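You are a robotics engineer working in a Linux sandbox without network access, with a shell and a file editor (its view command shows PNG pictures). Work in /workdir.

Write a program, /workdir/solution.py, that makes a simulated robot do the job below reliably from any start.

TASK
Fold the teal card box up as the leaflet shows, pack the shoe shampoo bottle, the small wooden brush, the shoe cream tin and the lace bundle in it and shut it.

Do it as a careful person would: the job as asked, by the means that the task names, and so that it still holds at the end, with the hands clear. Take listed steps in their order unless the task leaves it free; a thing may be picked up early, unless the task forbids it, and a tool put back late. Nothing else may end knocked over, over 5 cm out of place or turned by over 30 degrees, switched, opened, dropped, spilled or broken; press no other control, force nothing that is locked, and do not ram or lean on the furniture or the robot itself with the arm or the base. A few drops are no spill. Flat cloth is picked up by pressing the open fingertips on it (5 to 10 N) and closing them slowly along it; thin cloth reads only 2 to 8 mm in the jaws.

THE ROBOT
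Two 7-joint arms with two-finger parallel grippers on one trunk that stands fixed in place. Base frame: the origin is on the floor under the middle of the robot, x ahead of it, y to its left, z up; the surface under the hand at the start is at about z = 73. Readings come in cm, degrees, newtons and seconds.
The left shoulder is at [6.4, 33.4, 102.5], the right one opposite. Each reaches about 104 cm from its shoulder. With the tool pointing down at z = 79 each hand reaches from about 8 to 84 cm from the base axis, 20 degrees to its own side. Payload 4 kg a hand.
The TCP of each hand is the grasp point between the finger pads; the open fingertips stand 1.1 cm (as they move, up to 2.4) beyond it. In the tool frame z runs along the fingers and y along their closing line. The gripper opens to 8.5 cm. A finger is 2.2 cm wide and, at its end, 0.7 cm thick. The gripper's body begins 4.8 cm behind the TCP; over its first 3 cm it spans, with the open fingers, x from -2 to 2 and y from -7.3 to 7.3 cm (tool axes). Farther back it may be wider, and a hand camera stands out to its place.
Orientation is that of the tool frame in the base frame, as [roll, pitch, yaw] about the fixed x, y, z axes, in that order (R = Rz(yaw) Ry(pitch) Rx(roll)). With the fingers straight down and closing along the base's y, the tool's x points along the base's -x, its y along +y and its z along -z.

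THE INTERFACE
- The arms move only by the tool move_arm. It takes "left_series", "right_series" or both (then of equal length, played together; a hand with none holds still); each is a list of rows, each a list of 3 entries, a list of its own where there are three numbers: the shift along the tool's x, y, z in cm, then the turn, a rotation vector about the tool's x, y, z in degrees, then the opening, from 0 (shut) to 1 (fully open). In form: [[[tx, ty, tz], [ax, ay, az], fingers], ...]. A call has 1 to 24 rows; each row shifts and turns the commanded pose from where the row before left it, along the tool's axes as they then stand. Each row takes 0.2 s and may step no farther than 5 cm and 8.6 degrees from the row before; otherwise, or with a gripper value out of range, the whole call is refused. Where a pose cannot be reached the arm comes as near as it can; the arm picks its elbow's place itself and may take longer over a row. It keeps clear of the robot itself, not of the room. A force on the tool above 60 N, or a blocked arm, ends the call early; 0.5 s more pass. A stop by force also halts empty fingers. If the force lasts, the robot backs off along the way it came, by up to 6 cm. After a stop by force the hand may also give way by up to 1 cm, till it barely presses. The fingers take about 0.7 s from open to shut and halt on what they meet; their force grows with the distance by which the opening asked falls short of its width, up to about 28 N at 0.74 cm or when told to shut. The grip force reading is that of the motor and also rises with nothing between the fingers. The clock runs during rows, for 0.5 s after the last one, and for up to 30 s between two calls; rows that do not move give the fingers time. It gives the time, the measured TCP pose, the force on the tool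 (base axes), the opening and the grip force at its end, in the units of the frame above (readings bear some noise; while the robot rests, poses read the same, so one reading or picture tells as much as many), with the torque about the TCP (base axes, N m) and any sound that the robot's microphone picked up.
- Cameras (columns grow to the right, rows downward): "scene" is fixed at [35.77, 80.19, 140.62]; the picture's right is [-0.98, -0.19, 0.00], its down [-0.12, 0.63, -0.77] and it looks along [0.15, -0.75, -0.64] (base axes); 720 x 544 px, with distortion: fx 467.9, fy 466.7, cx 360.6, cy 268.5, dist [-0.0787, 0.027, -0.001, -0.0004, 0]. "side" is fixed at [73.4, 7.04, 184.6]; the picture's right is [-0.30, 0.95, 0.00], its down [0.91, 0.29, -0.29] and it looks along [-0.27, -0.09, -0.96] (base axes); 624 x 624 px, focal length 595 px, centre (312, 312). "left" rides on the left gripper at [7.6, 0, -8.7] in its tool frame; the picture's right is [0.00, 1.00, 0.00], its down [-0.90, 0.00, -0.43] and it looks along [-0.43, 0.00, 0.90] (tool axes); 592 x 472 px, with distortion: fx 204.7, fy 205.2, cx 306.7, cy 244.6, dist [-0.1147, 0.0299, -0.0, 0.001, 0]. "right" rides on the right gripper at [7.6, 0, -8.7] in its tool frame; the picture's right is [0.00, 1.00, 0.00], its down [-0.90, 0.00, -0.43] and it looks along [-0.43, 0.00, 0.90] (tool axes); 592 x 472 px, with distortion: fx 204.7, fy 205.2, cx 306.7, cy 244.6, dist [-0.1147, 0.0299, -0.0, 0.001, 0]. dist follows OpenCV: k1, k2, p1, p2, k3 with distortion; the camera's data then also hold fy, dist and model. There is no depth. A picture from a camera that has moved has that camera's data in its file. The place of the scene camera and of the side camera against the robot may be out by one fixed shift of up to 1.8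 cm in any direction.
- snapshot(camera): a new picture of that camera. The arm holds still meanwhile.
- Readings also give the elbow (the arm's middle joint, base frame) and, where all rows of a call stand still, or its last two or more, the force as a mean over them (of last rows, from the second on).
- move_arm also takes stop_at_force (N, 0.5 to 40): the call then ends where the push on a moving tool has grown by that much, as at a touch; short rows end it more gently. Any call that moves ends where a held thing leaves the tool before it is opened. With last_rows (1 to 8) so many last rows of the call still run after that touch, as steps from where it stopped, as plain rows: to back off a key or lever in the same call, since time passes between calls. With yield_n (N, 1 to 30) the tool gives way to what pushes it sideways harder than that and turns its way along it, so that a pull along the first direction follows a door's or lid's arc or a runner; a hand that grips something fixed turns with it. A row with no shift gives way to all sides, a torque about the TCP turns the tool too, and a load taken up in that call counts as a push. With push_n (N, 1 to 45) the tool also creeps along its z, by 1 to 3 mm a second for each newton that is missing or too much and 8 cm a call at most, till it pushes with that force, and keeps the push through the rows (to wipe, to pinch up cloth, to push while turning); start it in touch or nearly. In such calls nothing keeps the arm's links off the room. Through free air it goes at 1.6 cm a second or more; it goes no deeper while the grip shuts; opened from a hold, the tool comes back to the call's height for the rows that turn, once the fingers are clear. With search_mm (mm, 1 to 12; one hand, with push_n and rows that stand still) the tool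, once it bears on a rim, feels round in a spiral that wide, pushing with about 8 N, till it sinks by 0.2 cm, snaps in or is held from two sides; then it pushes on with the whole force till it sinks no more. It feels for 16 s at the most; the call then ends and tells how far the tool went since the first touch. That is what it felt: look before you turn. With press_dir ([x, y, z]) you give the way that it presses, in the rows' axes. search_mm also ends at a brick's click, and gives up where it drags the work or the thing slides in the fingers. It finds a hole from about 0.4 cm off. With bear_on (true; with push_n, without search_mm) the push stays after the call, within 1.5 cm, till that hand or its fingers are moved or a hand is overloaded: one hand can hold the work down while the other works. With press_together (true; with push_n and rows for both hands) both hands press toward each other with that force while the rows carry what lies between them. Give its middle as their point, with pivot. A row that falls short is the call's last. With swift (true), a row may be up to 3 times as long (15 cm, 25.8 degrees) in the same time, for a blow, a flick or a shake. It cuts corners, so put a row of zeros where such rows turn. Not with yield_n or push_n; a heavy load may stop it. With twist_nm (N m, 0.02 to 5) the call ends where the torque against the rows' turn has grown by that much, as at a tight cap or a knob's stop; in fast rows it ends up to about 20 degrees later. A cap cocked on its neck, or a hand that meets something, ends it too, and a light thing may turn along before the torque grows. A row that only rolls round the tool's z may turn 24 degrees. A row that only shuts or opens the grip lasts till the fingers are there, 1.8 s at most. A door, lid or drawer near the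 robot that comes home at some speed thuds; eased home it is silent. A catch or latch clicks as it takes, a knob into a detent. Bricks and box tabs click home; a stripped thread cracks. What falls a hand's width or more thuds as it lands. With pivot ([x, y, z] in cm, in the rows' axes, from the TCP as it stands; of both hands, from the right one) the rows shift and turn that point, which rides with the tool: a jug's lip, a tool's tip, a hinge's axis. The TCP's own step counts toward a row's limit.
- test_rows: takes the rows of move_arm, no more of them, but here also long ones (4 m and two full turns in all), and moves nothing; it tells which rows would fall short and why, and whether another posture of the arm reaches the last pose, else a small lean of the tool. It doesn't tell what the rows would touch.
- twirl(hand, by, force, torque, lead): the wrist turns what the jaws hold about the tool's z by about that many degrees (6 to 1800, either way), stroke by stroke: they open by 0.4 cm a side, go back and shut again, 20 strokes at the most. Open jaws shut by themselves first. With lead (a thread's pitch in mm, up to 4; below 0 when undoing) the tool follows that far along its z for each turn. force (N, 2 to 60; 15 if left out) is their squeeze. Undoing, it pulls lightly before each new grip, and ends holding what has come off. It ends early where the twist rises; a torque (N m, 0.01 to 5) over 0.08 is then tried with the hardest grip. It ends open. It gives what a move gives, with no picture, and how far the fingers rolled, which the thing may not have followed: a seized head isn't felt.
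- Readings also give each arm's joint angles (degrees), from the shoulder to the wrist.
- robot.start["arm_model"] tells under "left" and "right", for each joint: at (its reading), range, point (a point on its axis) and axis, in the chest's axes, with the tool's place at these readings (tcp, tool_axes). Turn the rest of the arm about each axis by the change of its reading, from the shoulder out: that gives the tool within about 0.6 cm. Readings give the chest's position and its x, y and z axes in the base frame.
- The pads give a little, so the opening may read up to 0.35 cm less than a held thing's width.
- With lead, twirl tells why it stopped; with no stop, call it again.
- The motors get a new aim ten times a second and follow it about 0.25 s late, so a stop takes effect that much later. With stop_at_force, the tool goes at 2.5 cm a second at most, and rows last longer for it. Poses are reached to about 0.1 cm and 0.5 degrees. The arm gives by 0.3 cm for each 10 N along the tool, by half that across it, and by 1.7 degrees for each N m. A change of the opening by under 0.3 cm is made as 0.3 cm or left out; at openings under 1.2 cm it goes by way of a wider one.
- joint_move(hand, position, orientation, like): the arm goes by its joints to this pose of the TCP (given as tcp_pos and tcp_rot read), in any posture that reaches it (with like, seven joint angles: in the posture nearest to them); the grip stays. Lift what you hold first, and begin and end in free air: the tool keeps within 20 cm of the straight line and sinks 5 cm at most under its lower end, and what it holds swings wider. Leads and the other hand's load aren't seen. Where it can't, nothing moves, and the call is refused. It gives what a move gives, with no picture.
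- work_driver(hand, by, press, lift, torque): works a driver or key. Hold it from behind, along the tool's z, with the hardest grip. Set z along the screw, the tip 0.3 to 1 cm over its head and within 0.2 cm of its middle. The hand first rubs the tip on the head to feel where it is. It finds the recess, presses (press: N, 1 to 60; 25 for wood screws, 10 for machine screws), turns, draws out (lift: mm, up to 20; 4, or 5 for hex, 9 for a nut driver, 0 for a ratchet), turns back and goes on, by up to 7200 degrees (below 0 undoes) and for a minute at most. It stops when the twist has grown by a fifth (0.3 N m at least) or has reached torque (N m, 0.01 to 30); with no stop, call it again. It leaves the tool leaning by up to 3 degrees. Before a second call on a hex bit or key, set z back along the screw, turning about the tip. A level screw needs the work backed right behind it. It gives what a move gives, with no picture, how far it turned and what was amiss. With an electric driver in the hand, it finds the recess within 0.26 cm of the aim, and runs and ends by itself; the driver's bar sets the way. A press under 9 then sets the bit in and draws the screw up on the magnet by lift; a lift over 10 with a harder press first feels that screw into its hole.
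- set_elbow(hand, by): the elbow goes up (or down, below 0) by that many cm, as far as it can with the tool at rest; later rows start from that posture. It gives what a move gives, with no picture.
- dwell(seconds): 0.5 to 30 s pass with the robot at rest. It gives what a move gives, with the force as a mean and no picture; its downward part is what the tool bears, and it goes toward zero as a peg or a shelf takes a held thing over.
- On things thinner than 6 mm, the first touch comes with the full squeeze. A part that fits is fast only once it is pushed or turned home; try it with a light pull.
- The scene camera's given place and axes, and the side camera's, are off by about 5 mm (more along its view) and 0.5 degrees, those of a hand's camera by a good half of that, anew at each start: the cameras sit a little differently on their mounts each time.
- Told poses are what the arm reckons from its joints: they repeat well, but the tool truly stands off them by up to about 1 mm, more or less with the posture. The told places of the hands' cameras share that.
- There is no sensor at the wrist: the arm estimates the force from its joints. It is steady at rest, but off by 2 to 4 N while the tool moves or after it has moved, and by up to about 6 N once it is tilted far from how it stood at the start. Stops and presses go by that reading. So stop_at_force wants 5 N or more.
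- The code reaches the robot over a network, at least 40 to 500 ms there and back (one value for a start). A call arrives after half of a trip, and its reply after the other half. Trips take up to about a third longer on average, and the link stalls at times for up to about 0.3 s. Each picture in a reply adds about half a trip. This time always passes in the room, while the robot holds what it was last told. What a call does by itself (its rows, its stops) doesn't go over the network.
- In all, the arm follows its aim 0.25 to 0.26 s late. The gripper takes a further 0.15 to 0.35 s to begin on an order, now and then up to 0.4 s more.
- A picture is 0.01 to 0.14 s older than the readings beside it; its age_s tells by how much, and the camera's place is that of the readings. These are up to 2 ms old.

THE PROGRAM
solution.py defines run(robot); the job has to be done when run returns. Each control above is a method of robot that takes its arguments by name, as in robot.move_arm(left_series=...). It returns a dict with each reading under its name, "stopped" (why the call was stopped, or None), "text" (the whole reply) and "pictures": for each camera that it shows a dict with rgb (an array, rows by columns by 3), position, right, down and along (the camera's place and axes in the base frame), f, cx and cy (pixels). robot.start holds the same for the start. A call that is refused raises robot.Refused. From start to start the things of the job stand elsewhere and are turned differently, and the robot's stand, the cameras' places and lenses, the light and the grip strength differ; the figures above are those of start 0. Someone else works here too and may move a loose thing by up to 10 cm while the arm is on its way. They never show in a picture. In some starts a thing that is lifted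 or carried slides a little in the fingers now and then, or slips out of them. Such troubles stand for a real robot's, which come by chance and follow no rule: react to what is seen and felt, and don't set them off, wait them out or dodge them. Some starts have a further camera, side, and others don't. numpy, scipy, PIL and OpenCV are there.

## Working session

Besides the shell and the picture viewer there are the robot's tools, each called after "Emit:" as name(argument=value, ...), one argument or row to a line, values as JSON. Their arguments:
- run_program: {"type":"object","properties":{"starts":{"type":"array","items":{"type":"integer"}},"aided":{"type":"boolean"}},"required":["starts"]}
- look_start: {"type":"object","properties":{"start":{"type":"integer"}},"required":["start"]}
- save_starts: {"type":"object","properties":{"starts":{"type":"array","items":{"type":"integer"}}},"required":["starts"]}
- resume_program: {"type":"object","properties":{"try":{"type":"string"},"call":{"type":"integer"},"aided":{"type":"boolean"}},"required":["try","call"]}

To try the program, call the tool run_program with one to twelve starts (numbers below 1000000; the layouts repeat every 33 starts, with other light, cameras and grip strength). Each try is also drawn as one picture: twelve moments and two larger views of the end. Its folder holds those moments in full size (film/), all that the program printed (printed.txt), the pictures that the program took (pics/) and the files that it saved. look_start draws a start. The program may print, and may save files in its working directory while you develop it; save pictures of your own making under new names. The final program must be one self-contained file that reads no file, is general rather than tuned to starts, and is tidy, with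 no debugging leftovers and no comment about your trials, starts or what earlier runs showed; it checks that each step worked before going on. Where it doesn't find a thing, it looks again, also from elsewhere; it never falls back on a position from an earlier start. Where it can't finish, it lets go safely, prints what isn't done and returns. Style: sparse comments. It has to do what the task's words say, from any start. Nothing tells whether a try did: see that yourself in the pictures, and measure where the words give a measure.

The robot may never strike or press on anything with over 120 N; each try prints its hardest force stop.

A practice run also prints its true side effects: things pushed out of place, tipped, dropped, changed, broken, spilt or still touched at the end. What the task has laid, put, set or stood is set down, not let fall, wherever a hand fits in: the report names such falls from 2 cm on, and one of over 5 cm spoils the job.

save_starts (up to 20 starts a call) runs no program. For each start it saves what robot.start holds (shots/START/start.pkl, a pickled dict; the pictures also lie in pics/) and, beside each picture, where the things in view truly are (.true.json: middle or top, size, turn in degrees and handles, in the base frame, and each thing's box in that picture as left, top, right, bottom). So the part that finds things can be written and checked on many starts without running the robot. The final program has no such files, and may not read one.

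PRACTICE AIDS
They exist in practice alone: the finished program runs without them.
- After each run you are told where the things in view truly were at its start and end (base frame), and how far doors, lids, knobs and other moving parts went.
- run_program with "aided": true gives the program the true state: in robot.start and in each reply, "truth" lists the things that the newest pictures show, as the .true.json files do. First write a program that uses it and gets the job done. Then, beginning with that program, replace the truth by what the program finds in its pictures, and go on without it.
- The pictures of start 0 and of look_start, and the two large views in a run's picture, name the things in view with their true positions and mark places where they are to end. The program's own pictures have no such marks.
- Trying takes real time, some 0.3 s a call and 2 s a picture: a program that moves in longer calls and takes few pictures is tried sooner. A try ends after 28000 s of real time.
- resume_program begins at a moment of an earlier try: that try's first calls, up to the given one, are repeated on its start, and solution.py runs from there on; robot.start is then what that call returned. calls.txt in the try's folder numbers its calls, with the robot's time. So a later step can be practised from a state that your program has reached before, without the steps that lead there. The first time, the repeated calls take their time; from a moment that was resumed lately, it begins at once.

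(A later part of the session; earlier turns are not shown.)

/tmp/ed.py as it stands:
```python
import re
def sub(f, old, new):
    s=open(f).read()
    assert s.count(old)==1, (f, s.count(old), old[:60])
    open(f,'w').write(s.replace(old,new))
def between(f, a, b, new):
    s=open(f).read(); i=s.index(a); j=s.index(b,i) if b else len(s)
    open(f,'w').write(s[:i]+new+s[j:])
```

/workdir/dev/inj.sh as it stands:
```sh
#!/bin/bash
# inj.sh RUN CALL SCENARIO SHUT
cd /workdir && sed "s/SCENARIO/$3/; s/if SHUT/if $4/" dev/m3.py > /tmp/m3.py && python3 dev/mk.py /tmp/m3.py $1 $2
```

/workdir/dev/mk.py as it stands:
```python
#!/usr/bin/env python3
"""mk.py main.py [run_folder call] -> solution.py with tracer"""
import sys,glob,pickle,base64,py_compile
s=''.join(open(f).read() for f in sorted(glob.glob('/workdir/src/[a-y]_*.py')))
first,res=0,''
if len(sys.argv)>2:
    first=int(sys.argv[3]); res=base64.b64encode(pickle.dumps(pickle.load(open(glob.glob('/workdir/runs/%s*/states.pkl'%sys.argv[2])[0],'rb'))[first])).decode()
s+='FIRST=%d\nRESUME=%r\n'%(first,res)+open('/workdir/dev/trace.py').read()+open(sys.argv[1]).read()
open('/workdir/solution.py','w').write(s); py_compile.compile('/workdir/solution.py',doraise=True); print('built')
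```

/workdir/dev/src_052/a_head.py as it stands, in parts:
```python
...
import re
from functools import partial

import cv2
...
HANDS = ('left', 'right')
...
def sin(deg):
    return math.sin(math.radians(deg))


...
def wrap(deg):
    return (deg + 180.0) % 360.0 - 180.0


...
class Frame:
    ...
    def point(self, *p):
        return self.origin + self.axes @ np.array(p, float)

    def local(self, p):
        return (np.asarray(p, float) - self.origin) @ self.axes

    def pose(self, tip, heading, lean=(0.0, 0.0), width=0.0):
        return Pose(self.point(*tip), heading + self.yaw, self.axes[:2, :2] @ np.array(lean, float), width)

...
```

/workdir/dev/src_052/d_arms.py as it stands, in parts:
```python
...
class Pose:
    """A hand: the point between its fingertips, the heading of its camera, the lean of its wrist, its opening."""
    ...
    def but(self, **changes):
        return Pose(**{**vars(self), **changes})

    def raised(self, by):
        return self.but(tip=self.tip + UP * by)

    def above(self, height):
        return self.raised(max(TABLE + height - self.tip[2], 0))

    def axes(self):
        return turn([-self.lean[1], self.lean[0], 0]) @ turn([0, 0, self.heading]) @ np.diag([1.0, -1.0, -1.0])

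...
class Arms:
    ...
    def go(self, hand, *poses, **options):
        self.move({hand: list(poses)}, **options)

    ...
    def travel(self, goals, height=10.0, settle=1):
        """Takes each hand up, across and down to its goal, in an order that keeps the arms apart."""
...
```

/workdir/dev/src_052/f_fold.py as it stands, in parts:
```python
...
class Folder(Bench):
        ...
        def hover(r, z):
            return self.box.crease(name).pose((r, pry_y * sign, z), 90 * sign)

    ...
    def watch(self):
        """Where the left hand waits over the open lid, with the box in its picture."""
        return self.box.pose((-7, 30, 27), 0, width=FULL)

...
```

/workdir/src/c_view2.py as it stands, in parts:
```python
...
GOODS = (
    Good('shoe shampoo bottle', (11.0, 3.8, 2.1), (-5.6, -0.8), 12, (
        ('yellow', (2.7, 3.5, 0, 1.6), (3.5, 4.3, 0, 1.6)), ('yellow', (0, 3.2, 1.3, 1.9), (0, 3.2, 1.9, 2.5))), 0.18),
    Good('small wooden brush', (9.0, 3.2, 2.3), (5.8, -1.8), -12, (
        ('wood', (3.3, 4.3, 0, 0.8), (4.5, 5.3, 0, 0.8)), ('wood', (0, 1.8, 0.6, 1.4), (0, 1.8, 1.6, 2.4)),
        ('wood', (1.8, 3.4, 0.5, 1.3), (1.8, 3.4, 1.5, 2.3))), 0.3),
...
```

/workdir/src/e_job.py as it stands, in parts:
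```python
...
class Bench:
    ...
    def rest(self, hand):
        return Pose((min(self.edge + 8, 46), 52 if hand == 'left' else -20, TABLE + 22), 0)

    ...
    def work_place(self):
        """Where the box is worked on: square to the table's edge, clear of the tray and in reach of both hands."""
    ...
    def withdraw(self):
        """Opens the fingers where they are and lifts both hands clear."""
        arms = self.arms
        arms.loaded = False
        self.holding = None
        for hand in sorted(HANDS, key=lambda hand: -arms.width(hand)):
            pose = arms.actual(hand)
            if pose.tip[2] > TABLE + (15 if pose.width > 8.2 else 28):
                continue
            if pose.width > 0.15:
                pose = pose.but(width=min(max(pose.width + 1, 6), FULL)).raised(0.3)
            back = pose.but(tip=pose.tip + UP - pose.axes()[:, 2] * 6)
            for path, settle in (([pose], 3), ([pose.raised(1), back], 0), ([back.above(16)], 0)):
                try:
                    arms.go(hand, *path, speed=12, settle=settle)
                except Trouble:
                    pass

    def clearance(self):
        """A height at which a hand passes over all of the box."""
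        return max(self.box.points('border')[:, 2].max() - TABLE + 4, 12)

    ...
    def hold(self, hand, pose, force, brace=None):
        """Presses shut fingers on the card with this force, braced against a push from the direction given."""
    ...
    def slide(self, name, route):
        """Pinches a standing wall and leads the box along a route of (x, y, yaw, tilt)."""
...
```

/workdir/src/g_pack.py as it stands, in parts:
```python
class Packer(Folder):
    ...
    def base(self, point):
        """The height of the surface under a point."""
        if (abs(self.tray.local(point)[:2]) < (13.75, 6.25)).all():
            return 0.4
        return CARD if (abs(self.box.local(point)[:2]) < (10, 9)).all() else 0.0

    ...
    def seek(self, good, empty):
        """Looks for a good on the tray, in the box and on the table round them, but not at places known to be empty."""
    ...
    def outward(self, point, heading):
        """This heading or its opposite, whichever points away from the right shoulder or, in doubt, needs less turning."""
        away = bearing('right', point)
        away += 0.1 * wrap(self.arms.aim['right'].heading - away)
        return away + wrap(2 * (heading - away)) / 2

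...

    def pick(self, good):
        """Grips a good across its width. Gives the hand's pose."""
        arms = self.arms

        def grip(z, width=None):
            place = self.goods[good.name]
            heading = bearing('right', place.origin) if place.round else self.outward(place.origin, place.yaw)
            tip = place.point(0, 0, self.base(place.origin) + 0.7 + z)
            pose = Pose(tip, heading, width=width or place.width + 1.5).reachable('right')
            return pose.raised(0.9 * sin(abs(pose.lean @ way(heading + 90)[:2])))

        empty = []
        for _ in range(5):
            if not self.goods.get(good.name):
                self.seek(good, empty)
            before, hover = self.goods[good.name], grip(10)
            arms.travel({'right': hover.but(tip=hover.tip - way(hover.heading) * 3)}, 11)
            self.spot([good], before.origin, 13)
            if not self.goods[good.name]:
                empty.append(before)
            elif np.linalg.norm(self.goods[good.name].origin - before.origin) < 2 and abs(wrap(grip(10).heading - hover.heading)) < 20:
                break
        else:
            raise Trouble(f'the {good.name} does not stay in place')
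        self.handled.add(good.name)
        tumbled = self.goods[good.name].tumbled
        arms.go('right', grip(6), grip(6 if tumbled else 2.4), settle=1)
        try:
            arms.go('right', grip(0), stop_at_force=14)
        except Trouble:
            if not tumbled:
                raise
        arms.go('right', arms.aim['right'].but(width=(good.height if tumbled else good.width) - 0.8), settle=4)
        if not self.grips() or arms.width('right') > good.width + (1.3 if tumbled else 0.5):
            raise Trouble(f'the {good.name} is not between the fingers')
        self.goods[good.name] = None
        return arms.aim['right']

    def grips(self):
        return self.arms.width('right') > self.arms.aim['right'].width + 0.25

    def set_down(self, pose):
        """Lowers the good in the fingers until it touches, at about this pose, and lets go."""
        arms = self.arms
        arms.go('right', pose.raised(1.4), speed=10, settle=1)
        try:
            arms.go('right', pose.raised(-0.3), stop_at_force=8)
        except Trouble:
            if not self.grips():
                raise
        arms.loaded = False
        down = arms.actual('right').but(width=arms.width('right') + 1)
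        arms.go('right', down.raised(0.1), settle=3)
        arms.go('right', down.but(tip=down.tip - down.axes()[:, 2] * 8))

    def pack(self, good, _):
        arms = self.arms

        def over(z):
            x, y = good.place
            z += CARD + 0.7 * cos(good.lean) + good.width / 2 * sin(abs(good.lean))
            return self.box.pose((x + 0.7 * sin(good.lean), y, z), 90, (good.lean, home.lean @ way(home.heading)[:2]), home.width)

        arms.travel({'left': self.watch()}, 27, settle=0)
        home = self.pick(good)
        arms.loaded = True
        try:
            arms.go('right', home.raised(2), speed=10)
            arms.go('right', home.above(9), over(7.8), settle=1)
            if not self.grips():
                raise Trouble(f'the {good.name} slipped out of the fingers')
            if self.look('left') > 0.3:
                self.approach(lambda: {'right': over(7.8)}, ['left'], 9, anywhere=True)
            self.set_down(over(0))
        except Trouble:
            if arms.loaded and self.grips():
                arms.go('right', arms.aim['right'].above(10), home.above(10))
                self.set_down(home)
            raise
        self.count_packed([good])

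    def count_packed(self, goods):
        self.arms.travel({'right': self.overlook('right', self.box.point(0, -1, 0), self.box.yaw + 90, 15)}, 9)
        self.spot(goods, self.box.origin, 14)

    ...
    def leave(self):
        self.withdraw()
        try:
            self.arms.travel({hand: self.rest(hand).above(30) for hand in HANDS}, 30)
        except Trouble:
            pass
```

Emit:
resume_program(
  try="052_start73",
  call=277,
  aided=true,
)

```text
start 73: the program crashed; ended at 552 s after 2 calls; force stops 0; side effects: none; picture: runs/057_start73/film.png
truly, at the start (base frame, cm): teal card box middle [60.6, 23.8, 73.1], turned -24.0 degrees; shoe shampoo bottle middle [56.2, -26.4, 74.4], turned 35.0 degrees; teal card box inside top [60.7, 23.9, 73.3], turned -24.0 degrees; small wooden brush middle [59.9, -31.9, 74.5], turned 30.0 degrees; shoe cream tin middle [63.6, -37.8, 74.4], turned 33.0 degrees; lace bundle middle [67.4, -43.6, 74.3], turned 37.0 degrees; cream goods tray middle [61.7, -34.8, 73.6], turned 33.0 degrees; teal card box inner wall middle [53.0, 6.9, 73.1], turned to 0.0 degrees (shut 90.0, open 0.0); teal card box left front ear middle [43.9, 18.5, 73.1], turned to -0.0 degrees (shut 90.0, open 0.0); teal card box wall top middle [54.3, 9.8, 73.1], turned to -0.0 degrees (shut 90.0, open 0.0); teal card box front wall middle [55.6, 12.8, 73.1], turned to -0.0 degrees (shut 90.0, open 0.0); teal card box left side middle [48.8, 29.2, 73.1], turned to 0.0 degrees (shut 90.0, open 0.0); teal card box right front ear middle [67.6, 7.6, 73.1], turned to -0.0 degrees (shut 90.0, open 0.0)
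truly, at the end (base frame, cm): teal card box middle [50.5, 3.8, 73.1], turned 0.0 degrees; shoe shampoo bottle middle [56.2, -26.4, 74.4], turned 35.0 degrees; teal card box inside top [50.5, 4.0, 73.3], turned 0.0 degrees; small wooden brush middle [59.9, -31.9, 74.5], turned 30.0 degrees; shoe cream tin middle [63.6, -37.8, 74.4], turned 33.0 degrees; lace bundle middle [67.4, -43.6, 74.3], turned 37.0 degrees; teal card box lid flap middle [50.4, 32.8, 88.2], turned to 45.7 degrees (shut 90.0, open 0.0); teal card box left lid wing middle [40.9, 24.1, 83.2], turned to 95.0 degrees (shut 90.0, open 0.0); cream goods tray middle [61.7, -34.8, 73.6], turned 33.0 degrees; teal card box lid middle [50.4, 25.1, 81.1], turned to -0.6 degrees (shut 90.0, open 0.0); teal card box right lid wing middle [59.9, 24.2, 83.2], turned to 95.3 degrees (shut 90.0, open 0.0); teal card box left back ear middle [43.2, 12.8, 76.1], turned to 87.3 degrees (shut 90.0, open 0.0); teal card box back wall middle [50.5, 15.4, 74.8], turned to 33.6 degrees (shut 90.0, open 0.0); teal card box right back ear middle [57.8, 12.8, 76.1], turned to 87.6 degrees (shut 90.0, open 0.0); teal card box wall top middle [50.6, -5.0, 79.0], turned to 83.8 degrees (shut 90.0, open 0.0); teal card box right front ear middle [57.8, -5.0, 76.1], turned to 89.6 degrees (shut 90.0, open 0.0)
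truly, parts that move: teal card box inner wall turns from 90 (shut) to 0 (open) degrees: 0 at the start, 0 to 95.5 on the way, 95.5 at the end; teal card box left front ear turns from 90 (shut) to 0 (open) degrees: -0 at the start, -0 to -0 on the way, -0 at the end; teal card box wall top turns from 90 (shut) to 0 (open) degrees: -0 at the start, -0 to 83.8 on the way, 83.8 at the end; teal card box front wall turns from 90 (shut) to 0 (open) degrees: -0 at the start, -0 to 89.5 on the way, 89.5 at the end; teal card box left side turns from 90 (shut) to 0 (open) degrees: 0 at the start, 0 to 0 on the way, 0 at the end; teal card box right front ear turns from 90 (shut) to 0 (open) degrees: -0 at the start, -0 to 89.6 on the way, 89.6 at the end; teal card box lid flap turns from 90 (shut) to 0 (open) degrees: 45.7 at the start, 45.7 to 45.7 on the way, 45.7 at the end; teal card box right side turns from 90 (shut) to 0 (open) degrees: 88.9 at the start, 88.9 to 88.9 on the way, 88.9 at the end
Traceback (most recent call last):
  File "solution.py", line 1671, in run
    job.fill()
    ~~~~~~~~^^
  File "solution.py", line 1503, in fill
    self.attempt(f'pack the {good.name}', partial(self.pack, good), partial(self.packed, good), tries=5)
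    ~~~~~~~~~~~~^^^^^^^^^^^^^^^^^^^^^^^^^^^^^^^^^^^^^^^^^^^^^^^^^^^^^^^^^^^^^^^^^^^^^^^^^^^^^^^^^^^^^^^^
  File "solution.py", line 1619, in _att
    return _att0(self, what, act, done, *a, **k)
  File "solution.py", line 897, in attempt
    action(count)
    ~~~~~~^^^^^^^
  File "solution.py", line 1618, in act
    return action(count)
  File "solution.py", line 1651, in _pack
    return _pack1(self, good, count)
  File "solution.py", line 1417, in pack
    home = self.pick(good)
  File "solution.py", line 1367, in pick
    self.seek(good, empty)
    ~~~~~~~~~^^^^^^^^^^^^^
  File "solution.py", line 1337, in seek
    self.spot([*(other for other in GOODS if other is not good and not self.goods.get(other.name)), good], point, 24, empty)
    ~~~~~~~~~^^^^^^^^^^^^^^^^^^^^^^^^^^^^^^^^^^^^^^^^^^^^^^^^^^^^^^^^^^^^^^^^^^^^^^^^^^^^^^^^^^^^^^^^^^^^^^^^^^^^^^^^^^^^^^^
TypeError: _spot() takes 4 positional arguments but 5 were given
```

```bash
cd /workdir; grep -n "_spot" -A12 dev/trace.py; grep -n "0.18),\|0.12),\|, 0\.[0-9]*),$" dev/src_052/c_view2.py; grep -h "bottle" runs/05[2-6]_*/printed.txt | grep -i "spot" | cut -c1-170 | head -60
```

```text
111:_spot0 = Packer.spot
112:def _spot(self, goods, near, radius):
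113:    t0 = time.process_time(); _spot0(self, goods, near, radius); s = ''
114-    for g in goods:
115-        f, t = self.goods[g.name], SPY.now.get(g.name); s += ' ' + g.name.split()[-1]
116-        if f: s += (' sc%.2f' % f.score if hasattr(f, 'score') else ' LUMP %.1fx%.1f' % (f.length, f.width)) + (' in(%.1f %.1f)' % tuple(self.box.local(f.origin)[:2]) if self.packed(g) else '')
117-        else: s += ' NONE'
118-        if t and f: s += ' err(%.1f %.1f %.0f)' % (*Frame(*t['centre'][:2], t['yaw']).local(f.origin)[:2], wrap(2 * (f.yaw - t['yaw'])) / 2)
119-        if t and (not f or t['tilt'] > 3): s += ' TRUE %s t%.0f' % (t['centre'], t['tilt'])
120-    log('SPOT' + s + ' cpu%.1f' % (time.process_time() - t0))
121:Packer.spot = _spot
15:        ('yellow', (2.7, 3.5, 0, 1.6), (3.5, 4.3, 0, 1.6)), ('yellow', (0, 3.2, 1.3, 1.9), (0, 3.2, 1.9, 2.5))), 0.08),
18:        ('wood', (1.8, 3.4, 0.5, 1.3), (1.8, 3.4, 1.5, 2.3))), 0.26),
21:        ('cord', (1.7, 3.3, 0.3, 1.3), (1.7, 3.3, 1.5, 2.3)), ('wood', (0, 1.4, 0.6, 1.4), (0, 1.4, 1.6, 2.4))), 0.19),
```

```bash
cd /workdir && sed -i 's/def _spot(self, goods, near, radius):/def _spot(self, goods, near, radius, *a):/; s/_spot0(self, goods, near, radius);/_spot0(self, goods, near, radius, *a);/' dev/trace.py && grep -h -o "bottle sc[0-9.]*[^b]*\(cpu\)\?" runs/05[1-6]_*/printed.txt | sed 's/cpu.*//' | sort | head -14 | cut -c1-140
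```

```text
(no output)
```

```bash
cd /workdir && ls runs/056_start73 runs/052_start73; grep -n "def log" -A6 dev/trace.py dev/*.py | head -20; grep -h SPOT runs/05[1-6]_*/* 2>/dev/null | grep -o "bottle sc[0-9.]*.\{0,70\}" | sort | head -14
```

```text
runs/052_start73:
calls.txt
film
film.png
looks.pkl
pics
printed.txt
solution.py
states.pkl
trace.txt

runs/056_start73:
calls.txt
film
film.png
looks.pkl
pics
printed.txt
solution.py
states.pkl
trace.txt
dev/trace.py:26:def log(s):
dev/trace.py-27-    print('%d %.0f %s' % (SPY.n, SPY.t, s), file=LOG, flush=True)
dev/trace.py-28-def caller():
dev/trace.py-29-    f = sys._getframe(2)
dev/trace.py-30-    while f.f_code.co_name in ('go', 'travel', '_move', 'approach', '_look', '<lambda>'): f = f.f_back
dev/trace.py-31-    return '%s:%d' % (f.f_code.co_name, f.f_lineno)
dev/trace.py-32-def changes():
--
dev/trace.py:26:def log(s):
dev/trace.py-27-    print('%d %.0f %s' % (SPY.n, SPY.t, s), file=LOG, flush=True)
dev/trace.py-28-def caller():
dev/trace.py-29-    f = sys._getframe(2)
dev/trace.py-30-    while f.f_code.co_name in ('go', 'travel', '_move', 'approach', '_look', '<lambda>'): f = f.f_back
dev/trace.py-31-    return '%s:%d' % (f.f_code.co_name, f.f_lineno)
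dev/trace.py-32-def changes():
bottle sc0.09 err(-3.3 0.2 -52) TRUE [47.9, -0.9, 76.9] t44 cpu0.2
bottle sc0.10 err(-2.9 0.3 -53) TRUE [47.9, -0.9, 76.9] t44 cpu0.1
bottle sc0.17 in(-4.1 -4.7) err(-0.2 1.5 -69) TRUE [47.9, -0.9, 76.9] t44 cpu0.3
bottle sc0.25 err(-0.8 -0.3 2) brush sc0.95 err(0.3 -0.1 1) bundle sc0.30 err(0.3 -
bottle sc0.28 brush sc0.88 bundle sc0.26 tin sc0.15 cpu1.1
bottle sc0.31 err(-1.1 0.0 0) brush sc0.89 err(-0.2 0.1 0) bundle sc0.28 err(-0.1 0
bottle sc0.31 err(-1.2 -0.1 1) brush sc0.96 err(-0.3 0.0 0) bundle sc0.56 err(-0.2 
bottle sc0.31 err(-1.2 -0.1 1) brush sc0.96 err(-0.3 0.0 0) bundle sc0.59 err(-0.1 
bottle sc0.31 err(-1.2 -0.1 1) cpu1.3
bottle sc0.31 err(-1.3 -0.1 0) brush sc0.96 err(-0.3 0.0 0) bundle sc0.58 err(-0.2 
bottle sc0.32 brush sc0.94 bundle sc0.36 tin sc0.53 cpu1.2
bottle sc0.33 brush sc0.97 bundle sc0.58 tin sc0.84 cpu1.1
bottle sc0.34 brush sc0.92 bundle sc0.40 tin sc0.60 cpu1.0
bottle sc0.36 err(-1.0 -0.2 1) brush sc0.82 err(-0.0 -0.0 1) bundle sc0.30 err(0.0 
```

```bash
cd /workdir && dev/inj.sh 052_start73 277 "dict(bottle=['wall'], brush=['wall',0.1], bundle=[0.15,'wall'], tin=['wall',0.95])" True
```

```text
built
```

Emit:
resume_program(
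  try="052_start73",
  call=277,
  aided=true,
)

```text
start 73: the program ran to its end; ended at 818 s after 154 calls; force stops 0; side effects: small wooden brush was let fall 3 cm into its place; picture: runs/058_start73/film.png
truly, at the start (base frame, cm): teal card box middle [60.6, 23.8, 73.1], turned -24.0 degrees; shoe shampoo bottle middle [56.2, -26.4, 74.4], turned 35.0 degrees; teal card box inside top [60.7, 23.9, 73.3], turned -24.0 degrees; small wooden brush middle [59.9, -31.9, 74.5], turned 30.0 degrees; shoe cream tin middle [63.6, -37.8, 74.4], turned 33.0 degrees; lace bundle middle [67.4, -43.6, 74.3], turned 37.0 degrees; cream goods tray middle [61.7, -34.8, 73.6], turned 33.0 degrees; teal card box inner wall middle [53.0, 6.9, 73.1], turned to 0.0 degrees (shut 90.0, open 0.0); teal card box left front ear middle [43.9, 18.5, 73.1], turned to -0.0 degrees (shut 90.0, open 0.0); teal card box wall top middle [54.3, 9.8, 73.1], turned to -0.0 degrees (shut 90.0, open 0.0); teal card box front wall middle [55.6, 12.8, 73.1], turned to -0.0 degrees (shut 90.0, open 0.0); teal card box left side middle [48.8, 29.2, 73.1], turned to 0.0 degrees (shut 90.0, open 0.0); teal card box right front ear middle [67.6, 7.6, 73.1], turned to -0.0 degrees (shut 90.0, open 0.0)
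truly, at the end (base frame, cm): teal card box middle [51.1, 4.3, 73.1], turned -1.0 degrees; shoe shampoo bottle middle [45.7, 0.6, 74.3], turned 89.0 degrees; teal card box inside top [51.1, 4.5, 73.3], turned -1.0 degrees; small wooden brush middle [51.3, -9.9, 74.1], turned 177.0 degrees; shoe cream tin middle [63.6, -37.8, 74.4], turned 33.0 degrees; lace bundle middle [67.4, -43.6, 74.3], turned 37.0 degrees; teal card box lid flap middle [51.7, 35.7, 84.2], turned to 48.5 degrees (shut 90.0, open 0.0); teal card box wall top middle [51.0, -4.6, 79.0], turned to 85.0 degrees (shut 90.0, open 0.0); teal card box front wall middle [51.0, -4.9, 76.1], turned to 89.5 degrees (shut 90.0, open 0.0); teal card box inner wall middle [51.0, -4.2, 76.2], turned to 94.2 degrees (shut 90.0, open 0.0); teal card box right front ear middle [58.2, -4.7, 76.1], turned to 89.6 degrees (shut 90.0, open 0.0); teal card box left lid wing middle [42.0, 26.5, 80.9], turned to 95.0 degrees (shut 90.0, open 0.0); teal card box lid middle [51.6, 26.8, 78.7], turned to -2.7 degrees (shut 90.0, open 0.0); teal card box left side middle [40.9, 4.5, 76.1], turned to 89.1 degrees (shut 90.0, open 0.0); teal card box right lid wing middle [61.0, 26.1, 80.9], turned to 95.2 degrees (shut 90.0, open 0.0); cream goods tray middle [61.7, -34.8, 73.6], turned 33.0 degrees
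truly, parts that move: teal card box inner wall turns from 90 (shut) to 0 (open) degrees: 0 at the start, 0 to 95.5 on the way, 94.2 at the end; teal card box left front ear turns from 90 (shut) to 0 (open) degrees: -0 at the start, -0 to 89.6 on the way, 89.6 at the end; teal card box wall top turns from 90 (shut) to 0 (open) degrees: -0 at the start, -0 to 85.8 on the way, 85 at the end; teal card box front wall turns from 90 (shut) to 0 (open) degrees: -0 at the start, -0 to 89.5 on the way, 89.5 at the end; teal card box left side turns from 90 (shut) to 0 (open) degrees: 0 at the start, 0 to 89.1 on the way, 89.1 at the end; teal card box right front ear turns from 90 (shut) to 0 (open) degrees: -0 at the start, -0 to 89.6 on the way, 89.6 at the end; teal card box lid flap turns from 90 (shut) to 0 (open) degrees: 45.7 at the start, 45.7 to 49 on the way, 48.5 at the end; teal card box right side turns from 90 (shut) to 0 (open) degrees: 88.9 at the start, 88.9 to 89.1 on the way, 89.1 at the end
pack the shoe shampoo bottle: injected drop
pack the small wooden brush: injected drop
pack the small wooden brush: stopped in row 1 (right hand): the force on the tool changed by as much as was asked; the commanded pose now lies on the row's line, as far along as the tool got
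pack the small wooden brush: stopped in row 1 (right hand): the force on the tool changed by as much as was asked; the commanded pose now lies on the row's line, as far along as the tool got
pack the small wooden brush: stopped in row 1 (right hand): the force on the tool changed by as much as was asked; the commanded pose now lies on the row's line, as far along as the tool got
pack the small wooden brush: stopped in row 1 (right hand): the force on the tool changed by as much as was asked; the commanded pose now lies on the row's line, as far along as the tool got
GAVE UP could not pack the small wooden brush
end 427 809.8 ['pack the shoe shampoo bottle', 'pack the small wooden brush', 'pack the small wooden brush', 'pack the small wooden brush', 'pack the small wooden brush']
```

```bash
cd /workdir && grep -v "MOVE\|^$" runs/058_start73/trace.txt | cut -c1-220 | sed -n 1,200p | grep -n "SPOT\|DROP\|STOP\|stop" | tail -40; ls runs/058_start73/pics | tail -30
```

```text
4:280 552 SPOT brush sc0.96 err(-0.3 0.0 0) bundle sc0.58 err(-0.2 0.1 1) tin sc0.84 err(-0.1 0.1 -34) bottle sc0.31 err(-1.3 -0.1 0) cpu1.1
6:282 555 SPOT bottle sc0.43 err(-1.2 0.1 -1) cpu0.2
14:289 567 DROPPED bottle at 0.73
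32:305 595 SPOT brush sc0.99 err(-0.2 0.0 0) bundle sc0.59 err(-0.1 0.1 0) tin sc0.84 err(-0.1 0.1 -31) bottle NONE TRUE [47.6, -2.0, 77.3] t53 cpu1.0
34:307 600 SPOT bottle LUMP 8.2x5.2 err(-0.7 0.5 -5) TRUE [47.6, -2.0, 77.3] t53 cpu0.3
36:309 602 SPOT bottle LUMP 8.4x5.6 err(-0.9 -0.4 -5) TRUE [47.6, -2.0, 77.3] t53 cpu0.2
46:319 618   ! stopped in row 1 (right hand): the force on the tool changed by as much as was asked; the commanded pose now lies on the row's line, as far along as the tool got
51:323 624 SPOT bottle sc0.59 in(-5.5 0.7) err(-1.1 0.1 -1) cpu0.2
55:326 629 SPOT brush sc1.04 err(-0.2 0.0 0) cpu0.2
63:333 641 DROPPED brush at 0.79
81:349 669 SPOT bundle sc0.63 err(-0.1 0.1 -1) tin sc0.83 err(-0.1 0.1 -43) brush NONE TRUE [51.4, -7.8, 74.1] t0 cpu0.8
83:351 673 SPOT brush NONE TRUE [51.4, -7.8, 74.1] t0 cpu0.4
85:353 677 SPOT brush sc0.38 err(0.1 0.0 1) cpu0.3
87:355 680 SPOT brush sc0.48 err(0.1 0.0 0) cpu0.2
89:357 684   ! stopped in row 1 (right hand): the force on the tool changed by as much as was asked; the commanded pose now lies on the row's line, as far along as the tool got
108:373 717 SPOT brush sc0.49 err(0.2 0.1 0) cpu0.2
110:375 719 SPOT brush sc0.49 err(0.2 0.1 0) cpu0.2
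112:377 723   ! stopped in row 1 (right hand): the force on the tool changed by as much as was asked; the commanded pose now lies on the row's line, as far along as the tool got
131:393 750 SPOT brush sc0.47 err(0.2 0.1 1) cpu0.2
133:395 754   ! stopped in row 1 (right hand): the force on the tool changed by as much as was asked; the commanded pose now lies on the row's line, as far along as the tool got
153:412 784 SPOT brush sc0.46 err(0.2 0.1 0) cpu0.2
155:414 788   ! stopped in row 1 (right hand): the force on the tool changed by as much as was asked; the commanded pose now lies on the row's line, as far along as the tool got
426_right.json
426_right.png
434_left.json
434_left.png
436_left.json
436_left.png
439_left.json
439_left.png
441_left.json
441_left.png
444_right.json
444_right.png
453_left.json
453_left.png
455_left.json
455_left.png
458_left.json
458_left.png
460_left.json
460_left.png
464_right.json
464_right.png
473_left.json
473_left.png
475_left.json
475_left.png
478_left.json
478_left.png
480_left.json
480_left.png
```

```bash
cd /workdir && python3 - <<'EOF'
exec(open('tools/ed.py').read())
f='src/g_pack.py'
sub(f, '''    def pick(self, good):
''', '''    def draw_clear(self, good, heading):
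        """Drags a good away from the box's wall if the open fingers have no room there. Tells whether it did."""
        arms, place = self.arms, self.goods[good.name]
        wall = max(map(self.box.crease, ('front', 'back', ('side', 1), ('side', -1))), key=lambda c: c.local(place.origin)[0])
        room, along, _ = wall.local(place.origin)
        need = (place.width / 2 + 3.7) * abs(sin(heading - wall.yaw))
        if place.tumbled or not 0 < room < need or abs(along) > 12:
            return False
        top = Pose(place.point(0, 0, self.base(place.origin) + good.height), self.outward(place.origin, wall.yaw))
        arms.travel({'right': top.raised(7)}, 11)
        self.hold('right', top, 12)
        end = arms.aim['right'].but(tip=arms.aim['right'].tip + wall.axes[:, 0] * (need - room + 1.5))
        arms.go('right', end, speed=4, settle=1)
        arms.go('right', end.raised(7))
        return True

    def pick(self, good):
''')
sub(f, '''        for _ in range(5):
            if not self.goods.get(good.name):
                self.seek(good, empty)''', '''        for _ in range(6):
            if not self.goods.get(good.name):
                self.seek(good, empty)''')
sub(f, '''            if not self.goods[good.name]:
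                empty.append(before)
            elif np.linalg.norm(self.goods[good.name].origin - before.origin) < 2 and abs(wrap(grip(10).heading - hover.heading)) < 20:
                break
''', '''            if not self.goods[good.name]:
                empty.append(before)
                continue
            shift, heading = np.linalg.norm(self.goods[good.name].origin - before.origin), grip(10).heading
            if shift < 2 and abs(wrap(heading - hover.heading)) < 20 and not self.draw_clear(good, heading):
                break
''')
EOF
dev/inj.sh 052_start73 277 "dict(bottle=['wall'], brush=['wall',0.1], bundle=[0.15,'wall'], tin=['wall',0.95])" True
```

```text
built
```

Emit:
resume_program(
  try="052_start73",
  call=277,
  aided=true,
)

```text
start 73: the program ran to its end; ended at 953 s after 233 calls; force stops 0; side effects: kit laces was dropped, not set down; lace bundle was let fall 5 cm into its place; picture: runs/059_start73/film.png
truly, at the start (base frame, cm): teal card box middle [60.6, 23.8, 73.1], turned -24.0 degrees; shoe shampoo bottle middle [56.2, -26.4, 74.4], turned 35.0 degrees; teal card box inside top [60.7, 23.9, 73.3], turned -24.0 degrees; small wooden brush middle [59.9, -31.9, 74.5], turned 30.0 degrees; shoe cream tin middle [63.6, -37.8, 74.4], turned 33.0 degrees; lace bundle middle [67.4, -43.6, 74.3], turned 37.0 degrees; cream goods tray middle [61.7, -34.8, 73.6], turned 33.0 degrees; teal card box inner wall middle [53.0, 6.9, 73.1], turned to 0.0 degrees (shut 90.0, open 0.0); teal card box left front ear middle [43.9, 18.5, 73.1], turned to -0.0 degrees (shut 90.0, open 0.0); teal card box wall top middle [54.3, 9.8, 73.1], turned to -0.0 degrees (shut 90.0, open 0.0); teal card box front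 wall middle [55.6, 12.8, 73.1], turned to -0.0 degrees (shut 90.0, open 0.0); teal card box left side middle [48.8, 29.2, 73.1], turned to 0.0 degrees (shut 90.0, open 0.0); teal card box right front ear middle [67.6, 7.6, 73.1], turned to -0.0 degrees (shut 90.0, open 0.0)
truly, at the end (base frame, cm): teal card box middle [50.5, 4.0, 73.1], turned 1.0 degrees; shoe shampoo bottle middle [45.4, 3.7, 74.3], turned 97.0 degrees; teal card box inside top [50.5, 4.2, 73.3], turned 1.0 degrees; small wooden brush middle [56.6, 2.6, 74.4], turned 91.0 degrees; shoe cream tin middle [63.8, -37.9, 74.4], turned 34.0 degrees; lace bundle middle [64.9, -37.0, 76.3], turned 47.0 degrees; teal card box lid flap middle [50.2, 33.1, 88.0], turned to 45.7 degrees (shut 90.0, open 0.0); teal card box wall top middle [50.7, -4.8, 79.0], turned to 83.6 degrees (shut 90.0, open 0.0); teal card box front wall middle [50.7, -5.2, 76.1], turned to 89.5 degrees (shut 90.0, open 0.0); teal card box inner wall middle [50.7, -4.5, 76.2], turned to 95.6 degrees (shut 90.0, open 0.0); teal card box right front ear middle [57.9, -4.7, 76.1], turned to 89.6 degrees (shut 90.0, open 0.0); teal card box left lid wing middle [40.8, 24.3, 83.1], turned to 95.0 degrees (shut 90.0, open 0.0); teal card box lid middle [50.3, 25.3, 81.0], turned to -0.8 degrees (shut 90.0, open 0.0); teal card box right lid wing middle [59.8, 24.5, 83.1], turned to 95.3 degrees (shut 90.0, open 0.0); teal card box left side middle [40.3, 3.9, 76.1], turned to 89.0 degrees (shut 90.0, open 0.0); cream goods tray middle [61.7, -34.8, 73.6], turned 33.0 degrees
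truly, parts that move: teal card box inner wall turns from 90 (shut) to 0 (open) degrees: 0 at the start, 0 to 95.6 on the way, 95.6 at the end; teal card box left front ear turns from 90 (shut) to 0 (open) degrees: -0 at the start, -0 to 89.6 on the way, 89.6 at the end; teal card box wall top turns from 90 (shut) to 0 (open) degrees: -0 at the start, -0 to 83.8 on the way, 83.6 at the end; teal card box front wall turns from 90 (shut) to 0 (open) degrees: -0 at the start, -0 to 89.5 on the way, 89.5 at the end; teal card box left side turns from 90 (shut) to 0 (open) degrees: 0 at the start, 0 to 89 on the way, 89 at the end; teal card box right front ear turns from 90 (shut) to 0 (open) degrees: -0 at the start, -0 to 89.6 on the way, 89.6 at the end; teal card box lid flap turns from 90 (shut) to 0 (open) degrees: 45.7 at the start, 45.7 to 45.7 on the way, 45.7 at the end; teal card box right side turns from 90 (shut) to 0 (open) degrees: 88.9 at the start, 88.9 to 89 on the way, 89 at the end
pack the shoe shampoo bottle: injected drop
pack the small wooden brush: injected drop
pack the small wooden brush: injected drop
pack the lace bundle: injected drop
pack the lace bundle: stopped in row 1 (right hand): the force on the tool changed by as much as was asked; the commanded pose now lies on the row's line, as far along as the tool got
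pack the lace bundle: stopped in row 1 (right hand): the force on the tool changed by as much as was asked; the commanded pose now lies on the row's line, as far along as the tool got
pack the lace bundle: stopped in row 1 (right hand): the force on the tool changed by as much as was asked; the commanded pose now lies on the row's line, as far along as the tool got
pack the lace bundle: stopped in row 1 (right hand): the force on the tool changed by as much as was asked; the commanded pose now lies on the row's line, as far along as the tool got
GAVE UP could not pack the lace bundle
end 506 945.4 ['pack the shoe shampoo bottle', 'pack the small wooden brush', 'pack the small wooden brush', 'pack the lace bundle', 'pack the lace bundle', 'pack the lace bundle', 'pack the lace bundle']
```

```bash
cd /workdir && python3 - <<'EOF'
exec(open('tools/ed.py').read())
f='src/g_pack.py'
sub(f, '''        try:
            arms.go('right', grip(0), stop_at_force=14)
        except Trouble:
            if not tumbled:
                raise
''', '''        with suppress(Trouble):
            arms.go('right', grip(0), stop_at_force=14)
''')
sub(f, '''        try:
            arms.go('right', pose.raised(-0.3), stop_at_force=8)
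        except Trouble:
            if not self.grips():
                raise
        arms.loaded = False
''', '''        with suppress(Trouble):
            arms.go('right', pose.raised(-0.3), stop_at_force=8)
        arms.loaded = False
''')
sub(f, '''        try:
            self.arms.travel({hand: self.rest(hand).above(30) for hand in HANDS}, 30)
        except Trouble:
            pass
''', '''        with suppress(Trouble):
            self.arms.travel({hand: self.rest(hand).above(30) for hand in HANDS}, 30)
''')
sub('src/e_job.py', '''                try:
                    arms.go(hand, *path, speed=12, settle=settle)
                except Trouble:
                    pass
''', '''                with suppress(Trouble):
                    arms.go(hand, *path, speed=12, settle=settle)
''')
sub('src/a_head.py', 'from functools import partial\n', 'from contextlib import suppress\nfrom functools import partial\n')
EOF
grep "SPOT\|DROP\|hold" runs/059_start73/trace.txt | cut -c1-200 | tail -32; dev/inj.sh 052_start73 277 "dict(bottle=['wall'], brush=['wall',0.1], bundle=[0.15,'wall'], tin=['wall',0.95])" True
```

```text
280 552 SPOT brush sc0.96 err(-0.3 0.0 0) bundle sc0.58 err(-0.2 0.1 1) tin sc0.84 err(-0.1 0.1 -34) bottle sc0.31 err(-1.3 -0.1 0) cpu1.3
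282 555 SPOT bottle sc0.44 err(-1.2 0.0 0) cpu0.2
289 567 DROPPED bottle at 0.73
305 594 SPOT brush sc0.98 err(-0.3 0.0 -1) bundle sc0.52 err(-0.1 0.0 0) tin sc0.83 err(-0.0 0.0 -41) bottle NONE TRUE [47.5, -0.9, 76.9] t44 cpu1.1
307 599 SPOT bottle LUMP 9.8x5.3 err(-1.0 0.2 -7) TRUE [47.5, -0.9, 76.9] t44 cpu0.3
309 602 SPOT bottle LUMP 9.8x5.4 err(-1.2 -0.0 -1) TRUE [47.5, -0.9, 76.9] t44 cpu0.2
321 620 SPOT bottle sc0.54 in(-5.0 -1.3) err(-1.1 -0.0 -1) cpu0.2
324 625 SPOT brush sc1.03 err(-0.2 0.0 0) cpu0.2
331 637 DROPPED brush at 0.79
347 667 SPOT bundle sc0.53 err(-0.2 0.0 0) tin sc0.85 err(-0.0 0.0 -45) brush NONE TRUE [56.0, -7.7, 77.2] t62 cpu0.9
349 671 SPOT brush NONE TRUE [56.0, -7.7, 77.2] t62 cpu0.4
351 675 SPOT brush sc0.49 err(0.8 -0.0 -4) TRUE [56.0, -7.7, 77.2] t62 cpu0.4
353 679 SPOT brush sc0.47 err(0.9 0.0 -1) TRUE [56.0, -7.7, 77.2] t62 cpu0.2
361 694 SPOT brush NONE TRUE [58.8, -12.1, 74.1] t0 cpu0.2
363 698 SPOT bundle sc0.55 err(-0.2 0.1 1) tin sc0.84 err(-0.0 0.0 -45) brush sc0.48 err(-0.7 0.2 -1) cpu0.9
365 703 SPOT brush sc0.47 err(-0.3 -0.0 -1) cpu0.2
372 714 DROPPED brush at 0.10
388 743 SPOT bundle sc0.54 err(-0.1 0.0 -1) tin sc0.85 err(-0.1 0.1 -30) brush sc0.50 err(-0.5 0.3 -1) cpu0.9
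390 747 SPOT brush sc0.45 err(-0.2 0.1 -1) cpu0.2
402 764 SPOT brush sc1.73 in(5.8 -1.6) err(-0.1 0.1 1) cpu0.2
406 771 SPOT bundle sc0.54 err(-0.1 -0.0 0) cpu0.2
413 782 DROPPED bundle at 0.15
429 809 SPOT tin NONE TRUE [63.6, -37.8, 74.4] t0 bundle LUMP 4.9x4.4 err(-0.9 0.6 -1) cpu0.6
431 813 SPOT bundle sc0.26 err(-0.2 0.4 -4) cpu0.2
433 816 SPOT bundle sc0.22 err(-0.7 0.0 0) cpu0.2
451 848 SPOT bundle LUMP 3.6x3.0 err(-0.4 0.1 -2) cpu0.3
453 851 SPOT bundle sc0.49 err(-0.2 0.4 -1) cpu0.2
455 855 SPOT bundle sc0.20 err(-0.6 0.0 1) cpu0.3
473 887 SPOT bundle sc0.22 err(-0.5 0.1 -1) cpu0.3
491 919 SPOT bundle sc0.19 err(-0.7 0.0 0) cpu0.2
built
```

Emit:
resume_program(
  try="052_start73",
  call=277,
  aided=true,
)

```text
start 73: the program ran to its end; ended at 1090 s after 302 calls; force stops 0; side effects: small wooden brush was let fall 4 cm into its place; picture: runs/060_start73/film.png
truly, at the start (base frame, cm): teal card box middle [60.6, 23.8, 73.1], turned -24.0 degrees; shoe shampoo bottle middle [56.2, -26.4, 74.4], turned 35.0 degrees; teal card box inside top [60.7, 23.9, 73.3], turned -24.0 degrees; small wooden brush middle [59.9, -31.9, 74.5], turned 30.0 degrees; shoe cream tin middle [63.6, -37.8, 74.4], turned 33.0 degrees; lace bundle middle [67.4, -43.6, 74.3], turned 37.0 degrees; cream goods tray middle [61.7, -34.8, 73.6], turned 33.0 degrees; teal card box inner wall middle [53.0, 6.9, 73.1], turned to 0.0 degrees (shut 90.0, open 0.0); teal card box left front ear middle [43.9, 18.5, 73.1], turned to -0.0 degrees (shut 90.0, open 0.0); teal card box wall top middle [54.3, 9.8, 73.1], turned to -0.0 degrees (shut 90.0, open 0.0); teal card box front wall middle [55.6, 12.8, 73.1], turned to -0.0 degrees (shut 90.0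, open 0.0); teal card box left side middle [48.8, 29.2, 73.1], turned to 0.0 degrees (shut 90.0, open 0.0); teal card box right front ear middle [67.6, 7.6, 73.1], turned to -0.0 degrees (shut 90.0, open 0.0)
truly, at the end (base frame, cm): teal card box middle [50.7, 3.6, 73.1], turned 1.0 degrees; shoe shampoo bottle middle [45.8, 3.5, 74.3], turned 94.0 degrees; teal card box inside top [50.7, 3.8, 73.3], turned 1.0 degrees; small wooden brush middle [57.5, -8.0, 77.1], turned 94.0 degrees; shoe cream tin middle [63.6, -37.8, 74.4], turned 33.0 degrees; lace bundle middle [67.4, -43.6, 74.3], turned 37.0 degrees; teal card box lid flap middle [50.4, 32.8, 87.9], turned to 45.7 degrees (shut 90.0, open 0.0); teal card box wall top middle [50.8, -5.3, 79.0], turned to 83.7 degrees (shut 90.0, open 0.0); teal card box front wall middle [50.8, -5.6, 76.1], turned to 89.5 degrees (shut 90.0, open 0.0); teal card box inner wall middle [50.8, -4.9, 76.2], turned to 95.6 degrees (shut 90.0, open 0.0); teal card box right front ear middle [58.1, -5.2, 76.1], turned to 89.6 degrees (shut 90.0, open 0.0); teal card box left lid wing middle [41.0, 23.9, 83.0], turned to 95.0 degrees (shut 90.0, open 0.0); teal card box lid middle [50.5, 25.0, 80.9], turned to -0.9 degrees (shut 90.0, open 0.0); teal card box left side middle [40.5, 3.5, 76.1], turned to 88.9 degrees (shut 90.0, open 0.0); teal card box right lid wing middle [60.0, 24.2, 83.0], turned to 95.2 degrees (shut 90.0, open 0.0); cream goods tray middle [61.7, -34.8, 73.6], turned 33.0 degrees
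truly, parts that move: teal card box inner wall turns from 90 (shut) to 0 (open) degrees: 0 at the start, 0 to 95.6 on the way, 95.6 at the end; teal card box left front ear turns from 90 (shut) to 0 (open) degrees: -0 at the start, -0 to 89.6 on the way, 89.6 at the end; teal card box wall top turns from 90 (shut) to 0 (open) degrees: -0 at the start, -0 to 83.8 on the way, 83.7 at the end; teal card box front wall turns from 90 (shut) to 0 (open) degrees: -0 at the start, -0 to 89.6 on the way, 89.5 at the end; teal card box left side turns from 90 (shut) to 0 (open) degrees: 0 at the start, 0 to 88.9 on the way, 88.9 at the end; teal card box right front ear turns from 90 (shut) to 0 (open) degrees: -0 at the start, -0 to 89.6 on the way, 89.6 at the end; teal card box lid flap turns from 90 (shut) to 0 (open) degrees: 45.7 at the start, 45.7 to 45.7 on the way, 45.7 at the end; teal card box right side turns from 90 (shut) to 0 (open) degrees: 88.9 at the start, 88.9 to 88.9 on the way, 88.9 at the end
pack the shoe shampoo bottle: injected drop
pack the small wooden brush: injected drop
pack the small wooden brush: the small wooden brush does not stay in place
pack the small wooden brush: the small wooden brush does not stay in place
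pack the small wooden brush: the small wooden brush does not stay in place
pack the small wooden brush: the small wooden brush does not stay in place
GAVE UP could not pack the small wooden brush
end 575 1082.0 ['pack the shoe shampoo bottle', 'pack the small wooden brush', 'pack the small wooden brush', 'pack the small wooden brush', 'pack the small wooden brush']
```

```bash
cd /workdir && grep "SPOT\|DROP\|hold\|draw_clear" runs/060_start73/trace.txt | cut -c1-200 | sed -n 8,48p
```

```text
326 626 SPOT brush sc1.04 err(-0.2 0.0 0) cpu0.2
333 638 DROPPED brush at 0.79
349 666 SPOT bundle sc0.59 err(-0.1 0.1 0) tin sc0.84 err(-0.0 0.0 -45) brush NONE TRUE [57.5, -8.0, 77.1] t63 cpu0.9
351 670 SPOT brush NONE TRUE [57.5, -8.0, 77.1] t63 cpu0.4
353 674 SPOT brush sc0.41 err(0.6 0.1 0) TRUE [57.5, -8.0, 77.1] t63 cpu0.4
355 680 SPOT brush NONE TRUE [57.5, -8.0, 77.1] t63 cpu0.2
357 683 SPOT bundle sc0.58 err(-0.2 0.1 1) tin sc0.84 err(-0.0 0.0 -45) brush NONE TRUE [57.5, -8.0, 77.1] t63 cpu0.9
359 687 SPOT brush NONE TRUE [57.5, -8.0, 77.1] t63 cpu0.4
361 692 SPOT brush NONE TRUE [57.5, -8.0, 77.1] t63 cpu0.4
363 695 SPOT brush NONE TRUE [57.5, -8.0, 77.1] t63 cpu0.4
365 698 SPOT brush sc0.43 err(1.1 1.8 33) TRUE [57.5, -8.0, 77.1] t63 cpu0.4
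367 702 SPOT brush LUMP 4.0x2.8 err(3.3 0.3 86) TRUE [57.5, -8.0, 77.1] t63 cpu0.2
369 705 SPOT brush NONE TRUE [57.5, -8.0, 77.1] t63 cpu0.2
371 708 SPOT bundle sc0.61 err(-0.1 0.1 0) tin sc0.84 err(-0.0 0.0 -34) brush NONE TRUE [57.5, -8.0, 77.1] t63 cpu1.0
373 713 SPOT brush NONE TRUE [57.5, -8.0, 77.1] t63 cpu0.4
375 717 SPOT brush NONE TRUE [57.5, -8.0, 77.1] t63 cpu0.4
377 720 SPOT brush NONE TRUE [57.5, -8.0, 77.1] t63 cpu0.4
379 724 SPOT brush sc0.46 err(1.2 1.7 34) TRUE [57.5, -8.0, 77.1] t63 cpu0.4
381 727 SPOT brush LUMP 4.0x2.4 err(3.2 0.3 86) TRUE [57.5, -8.0, 77.1] t63 cpu0.2
383 731 SPOT brush NONE TRUE [57.5, -8.0, 77.1] t63 cpu0.2
385 734 SPOT bundle sc0.52 err(-0.1 0.1 1) tin sc0.84 err(-0.1 0.1 -43) brush NONE TRUE [57.5, -8.0, 77.1] t63 cpu1.0
387 738 SPOT brush NONE TRUE [57.5, -8.0, 77.1] t63 cpu0.5
389 743 SPOT brush NONE TRUE [57.5, -8.0, 77.1] t63 cpu0.4
391 746 SPOT brush NONE TRUE [57.5, -8.0, 77.1] t63 cpu0.5
393 749 SPOT brush sc0.46 err(1.2 1.7 34) TRUE [57.5, -8.0, 77.1] t63 cpu0.4
395 752 SPOT brush LUMP 4.0x2.4 err(3.2 0.3 86) TRUE [57.5, -8.0, 77.1] t63 cpu0.2
411 781 SPOT brush NONE TRUE [57.5, -8.0, 77.1] t63 cpu0.2
413 784 SPOT bundle sc0.55 err(-0.1 0.0 -1) tin sc0.85 err(-0.1 0.1 -33) brush NONE TRUE [57.5, -8.0, 77.1] t63 cpu1.0
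415 788 SPOT brush NONE TRUE [57.5, -8.0, 77.1] t63 cpu0.4
417 793 SPOT brush sc0.40 err(0.6 0.1 -2) TRUE [57.5, -8.0, 77.1] t63 cpu0.4
419 798 SPOT brush NONE TRUE [57.5, -8.0, 77.1] t63 cpu0.2
421 801 SPOT bundle sc0.54 err(-0.2 0.1 1) tin sc0.84 err(-0.0 0.0 -33) brush NONE TRUE [57.5, -8.0, 77.1] t63 cpu1.0
423 805 SPOT brush NONE TRUE [57.5, -8.0, 77.1] t63 cpu0.5
425 810 SPOT brush NONE TRUE [57.5, -8.0, 77.1] t63 cpu0.4
427 813 SPOT brush NONE TRUE [57.5, -8.0, 77.1] t63 cpu0.5
429 816 SPOT brush sc0.46 err(1.1 1.7 34) TRUE [57.5, -8.0, 77.1] t63 cpu0.4
431 820 SPOT brush LUMP 4.0x2.6 err(3.2 0.4 86) TRUE [57.5, -8.0, 77.1] t63 cpu0.2
433 823 SPOT brush NONE TRUE [57.5, -8.0, 77.1] t63 cpu0.2
435 826 SPOT bundle sc0.54 err(-0.1 0.0 -1) tin sc0.84 err(-0.1 0.1 -22) brush NONE TRUE [57.5, -8.0, 77.1] t63 cpu1.1
437 831 SPOT brush NONE TRUE [57.5, -8.0, 77.1] t63 cpu0.5
439 835 SPOT brush NONE TRUE [57.5, -8.0, 77.1] t63 cpu0.5
```

```bash
cd /workdir && python3 - <<'EOF'
exec(open('tools/ed.py').read())
f='src/g_pack.py'
between(f, '    def draw_clear(self', '    def pick(self', '''    def make_room(self):
        """Draws the box away from the tray, and so from whatever lies or leans against its front wall."""
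        self.arms.travel({'right': self.rest('right')}, self.clearance(), settle=0)
        self.slide(('side', -1), [(*self.work_place().point(0, 8, 0)[:2], 0, 0)])
        self.goods = {}
        self.count_packed(GOODS)

''')
sub(f, '''            if not self.goods[good.name]:
                empty.append(before)
                continue
            shift, heading = np.linalg.norm(self.goods[good.name].origin - before.origin), grip(10).heading
            if shift < 2 and abs(wrap(heading - hover.heading)) < 20 and not self.draw_clear(good, heading):
                break
''', '''            if not self.goods[good.name]:
                empty.append(before)
            elif np.linalg.norm(self.goods[good.name].origin - before.origin) < 2:
                if abs(wrap(grip(10).heading - hover.heading)) < 20:
                    break
''')
sub(f, '''        for _ in range(6):
            if not self.goods.get(good.name):''', '''        for _ in range(5):
            if not self.goods.get(good.name):''')
sub(f, "def pack(self, good, _):", "def pack(self, good, count):")
sub(f, '''        arms.travel({'left': self.watch()}, 27, settle=0)
        home''', '''        if count == 2:
            self.make_room()
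        arms.travel({'left': self.watch()}, 27, settle=0)
        home''')
EOF
dev/inj.sh 052_start73 277 "dict(bottle=['wall'], brush=['wall',0.1], bundle=[0.15,'wall'], tin=['wall',0.95])" True
```

```text
built
```

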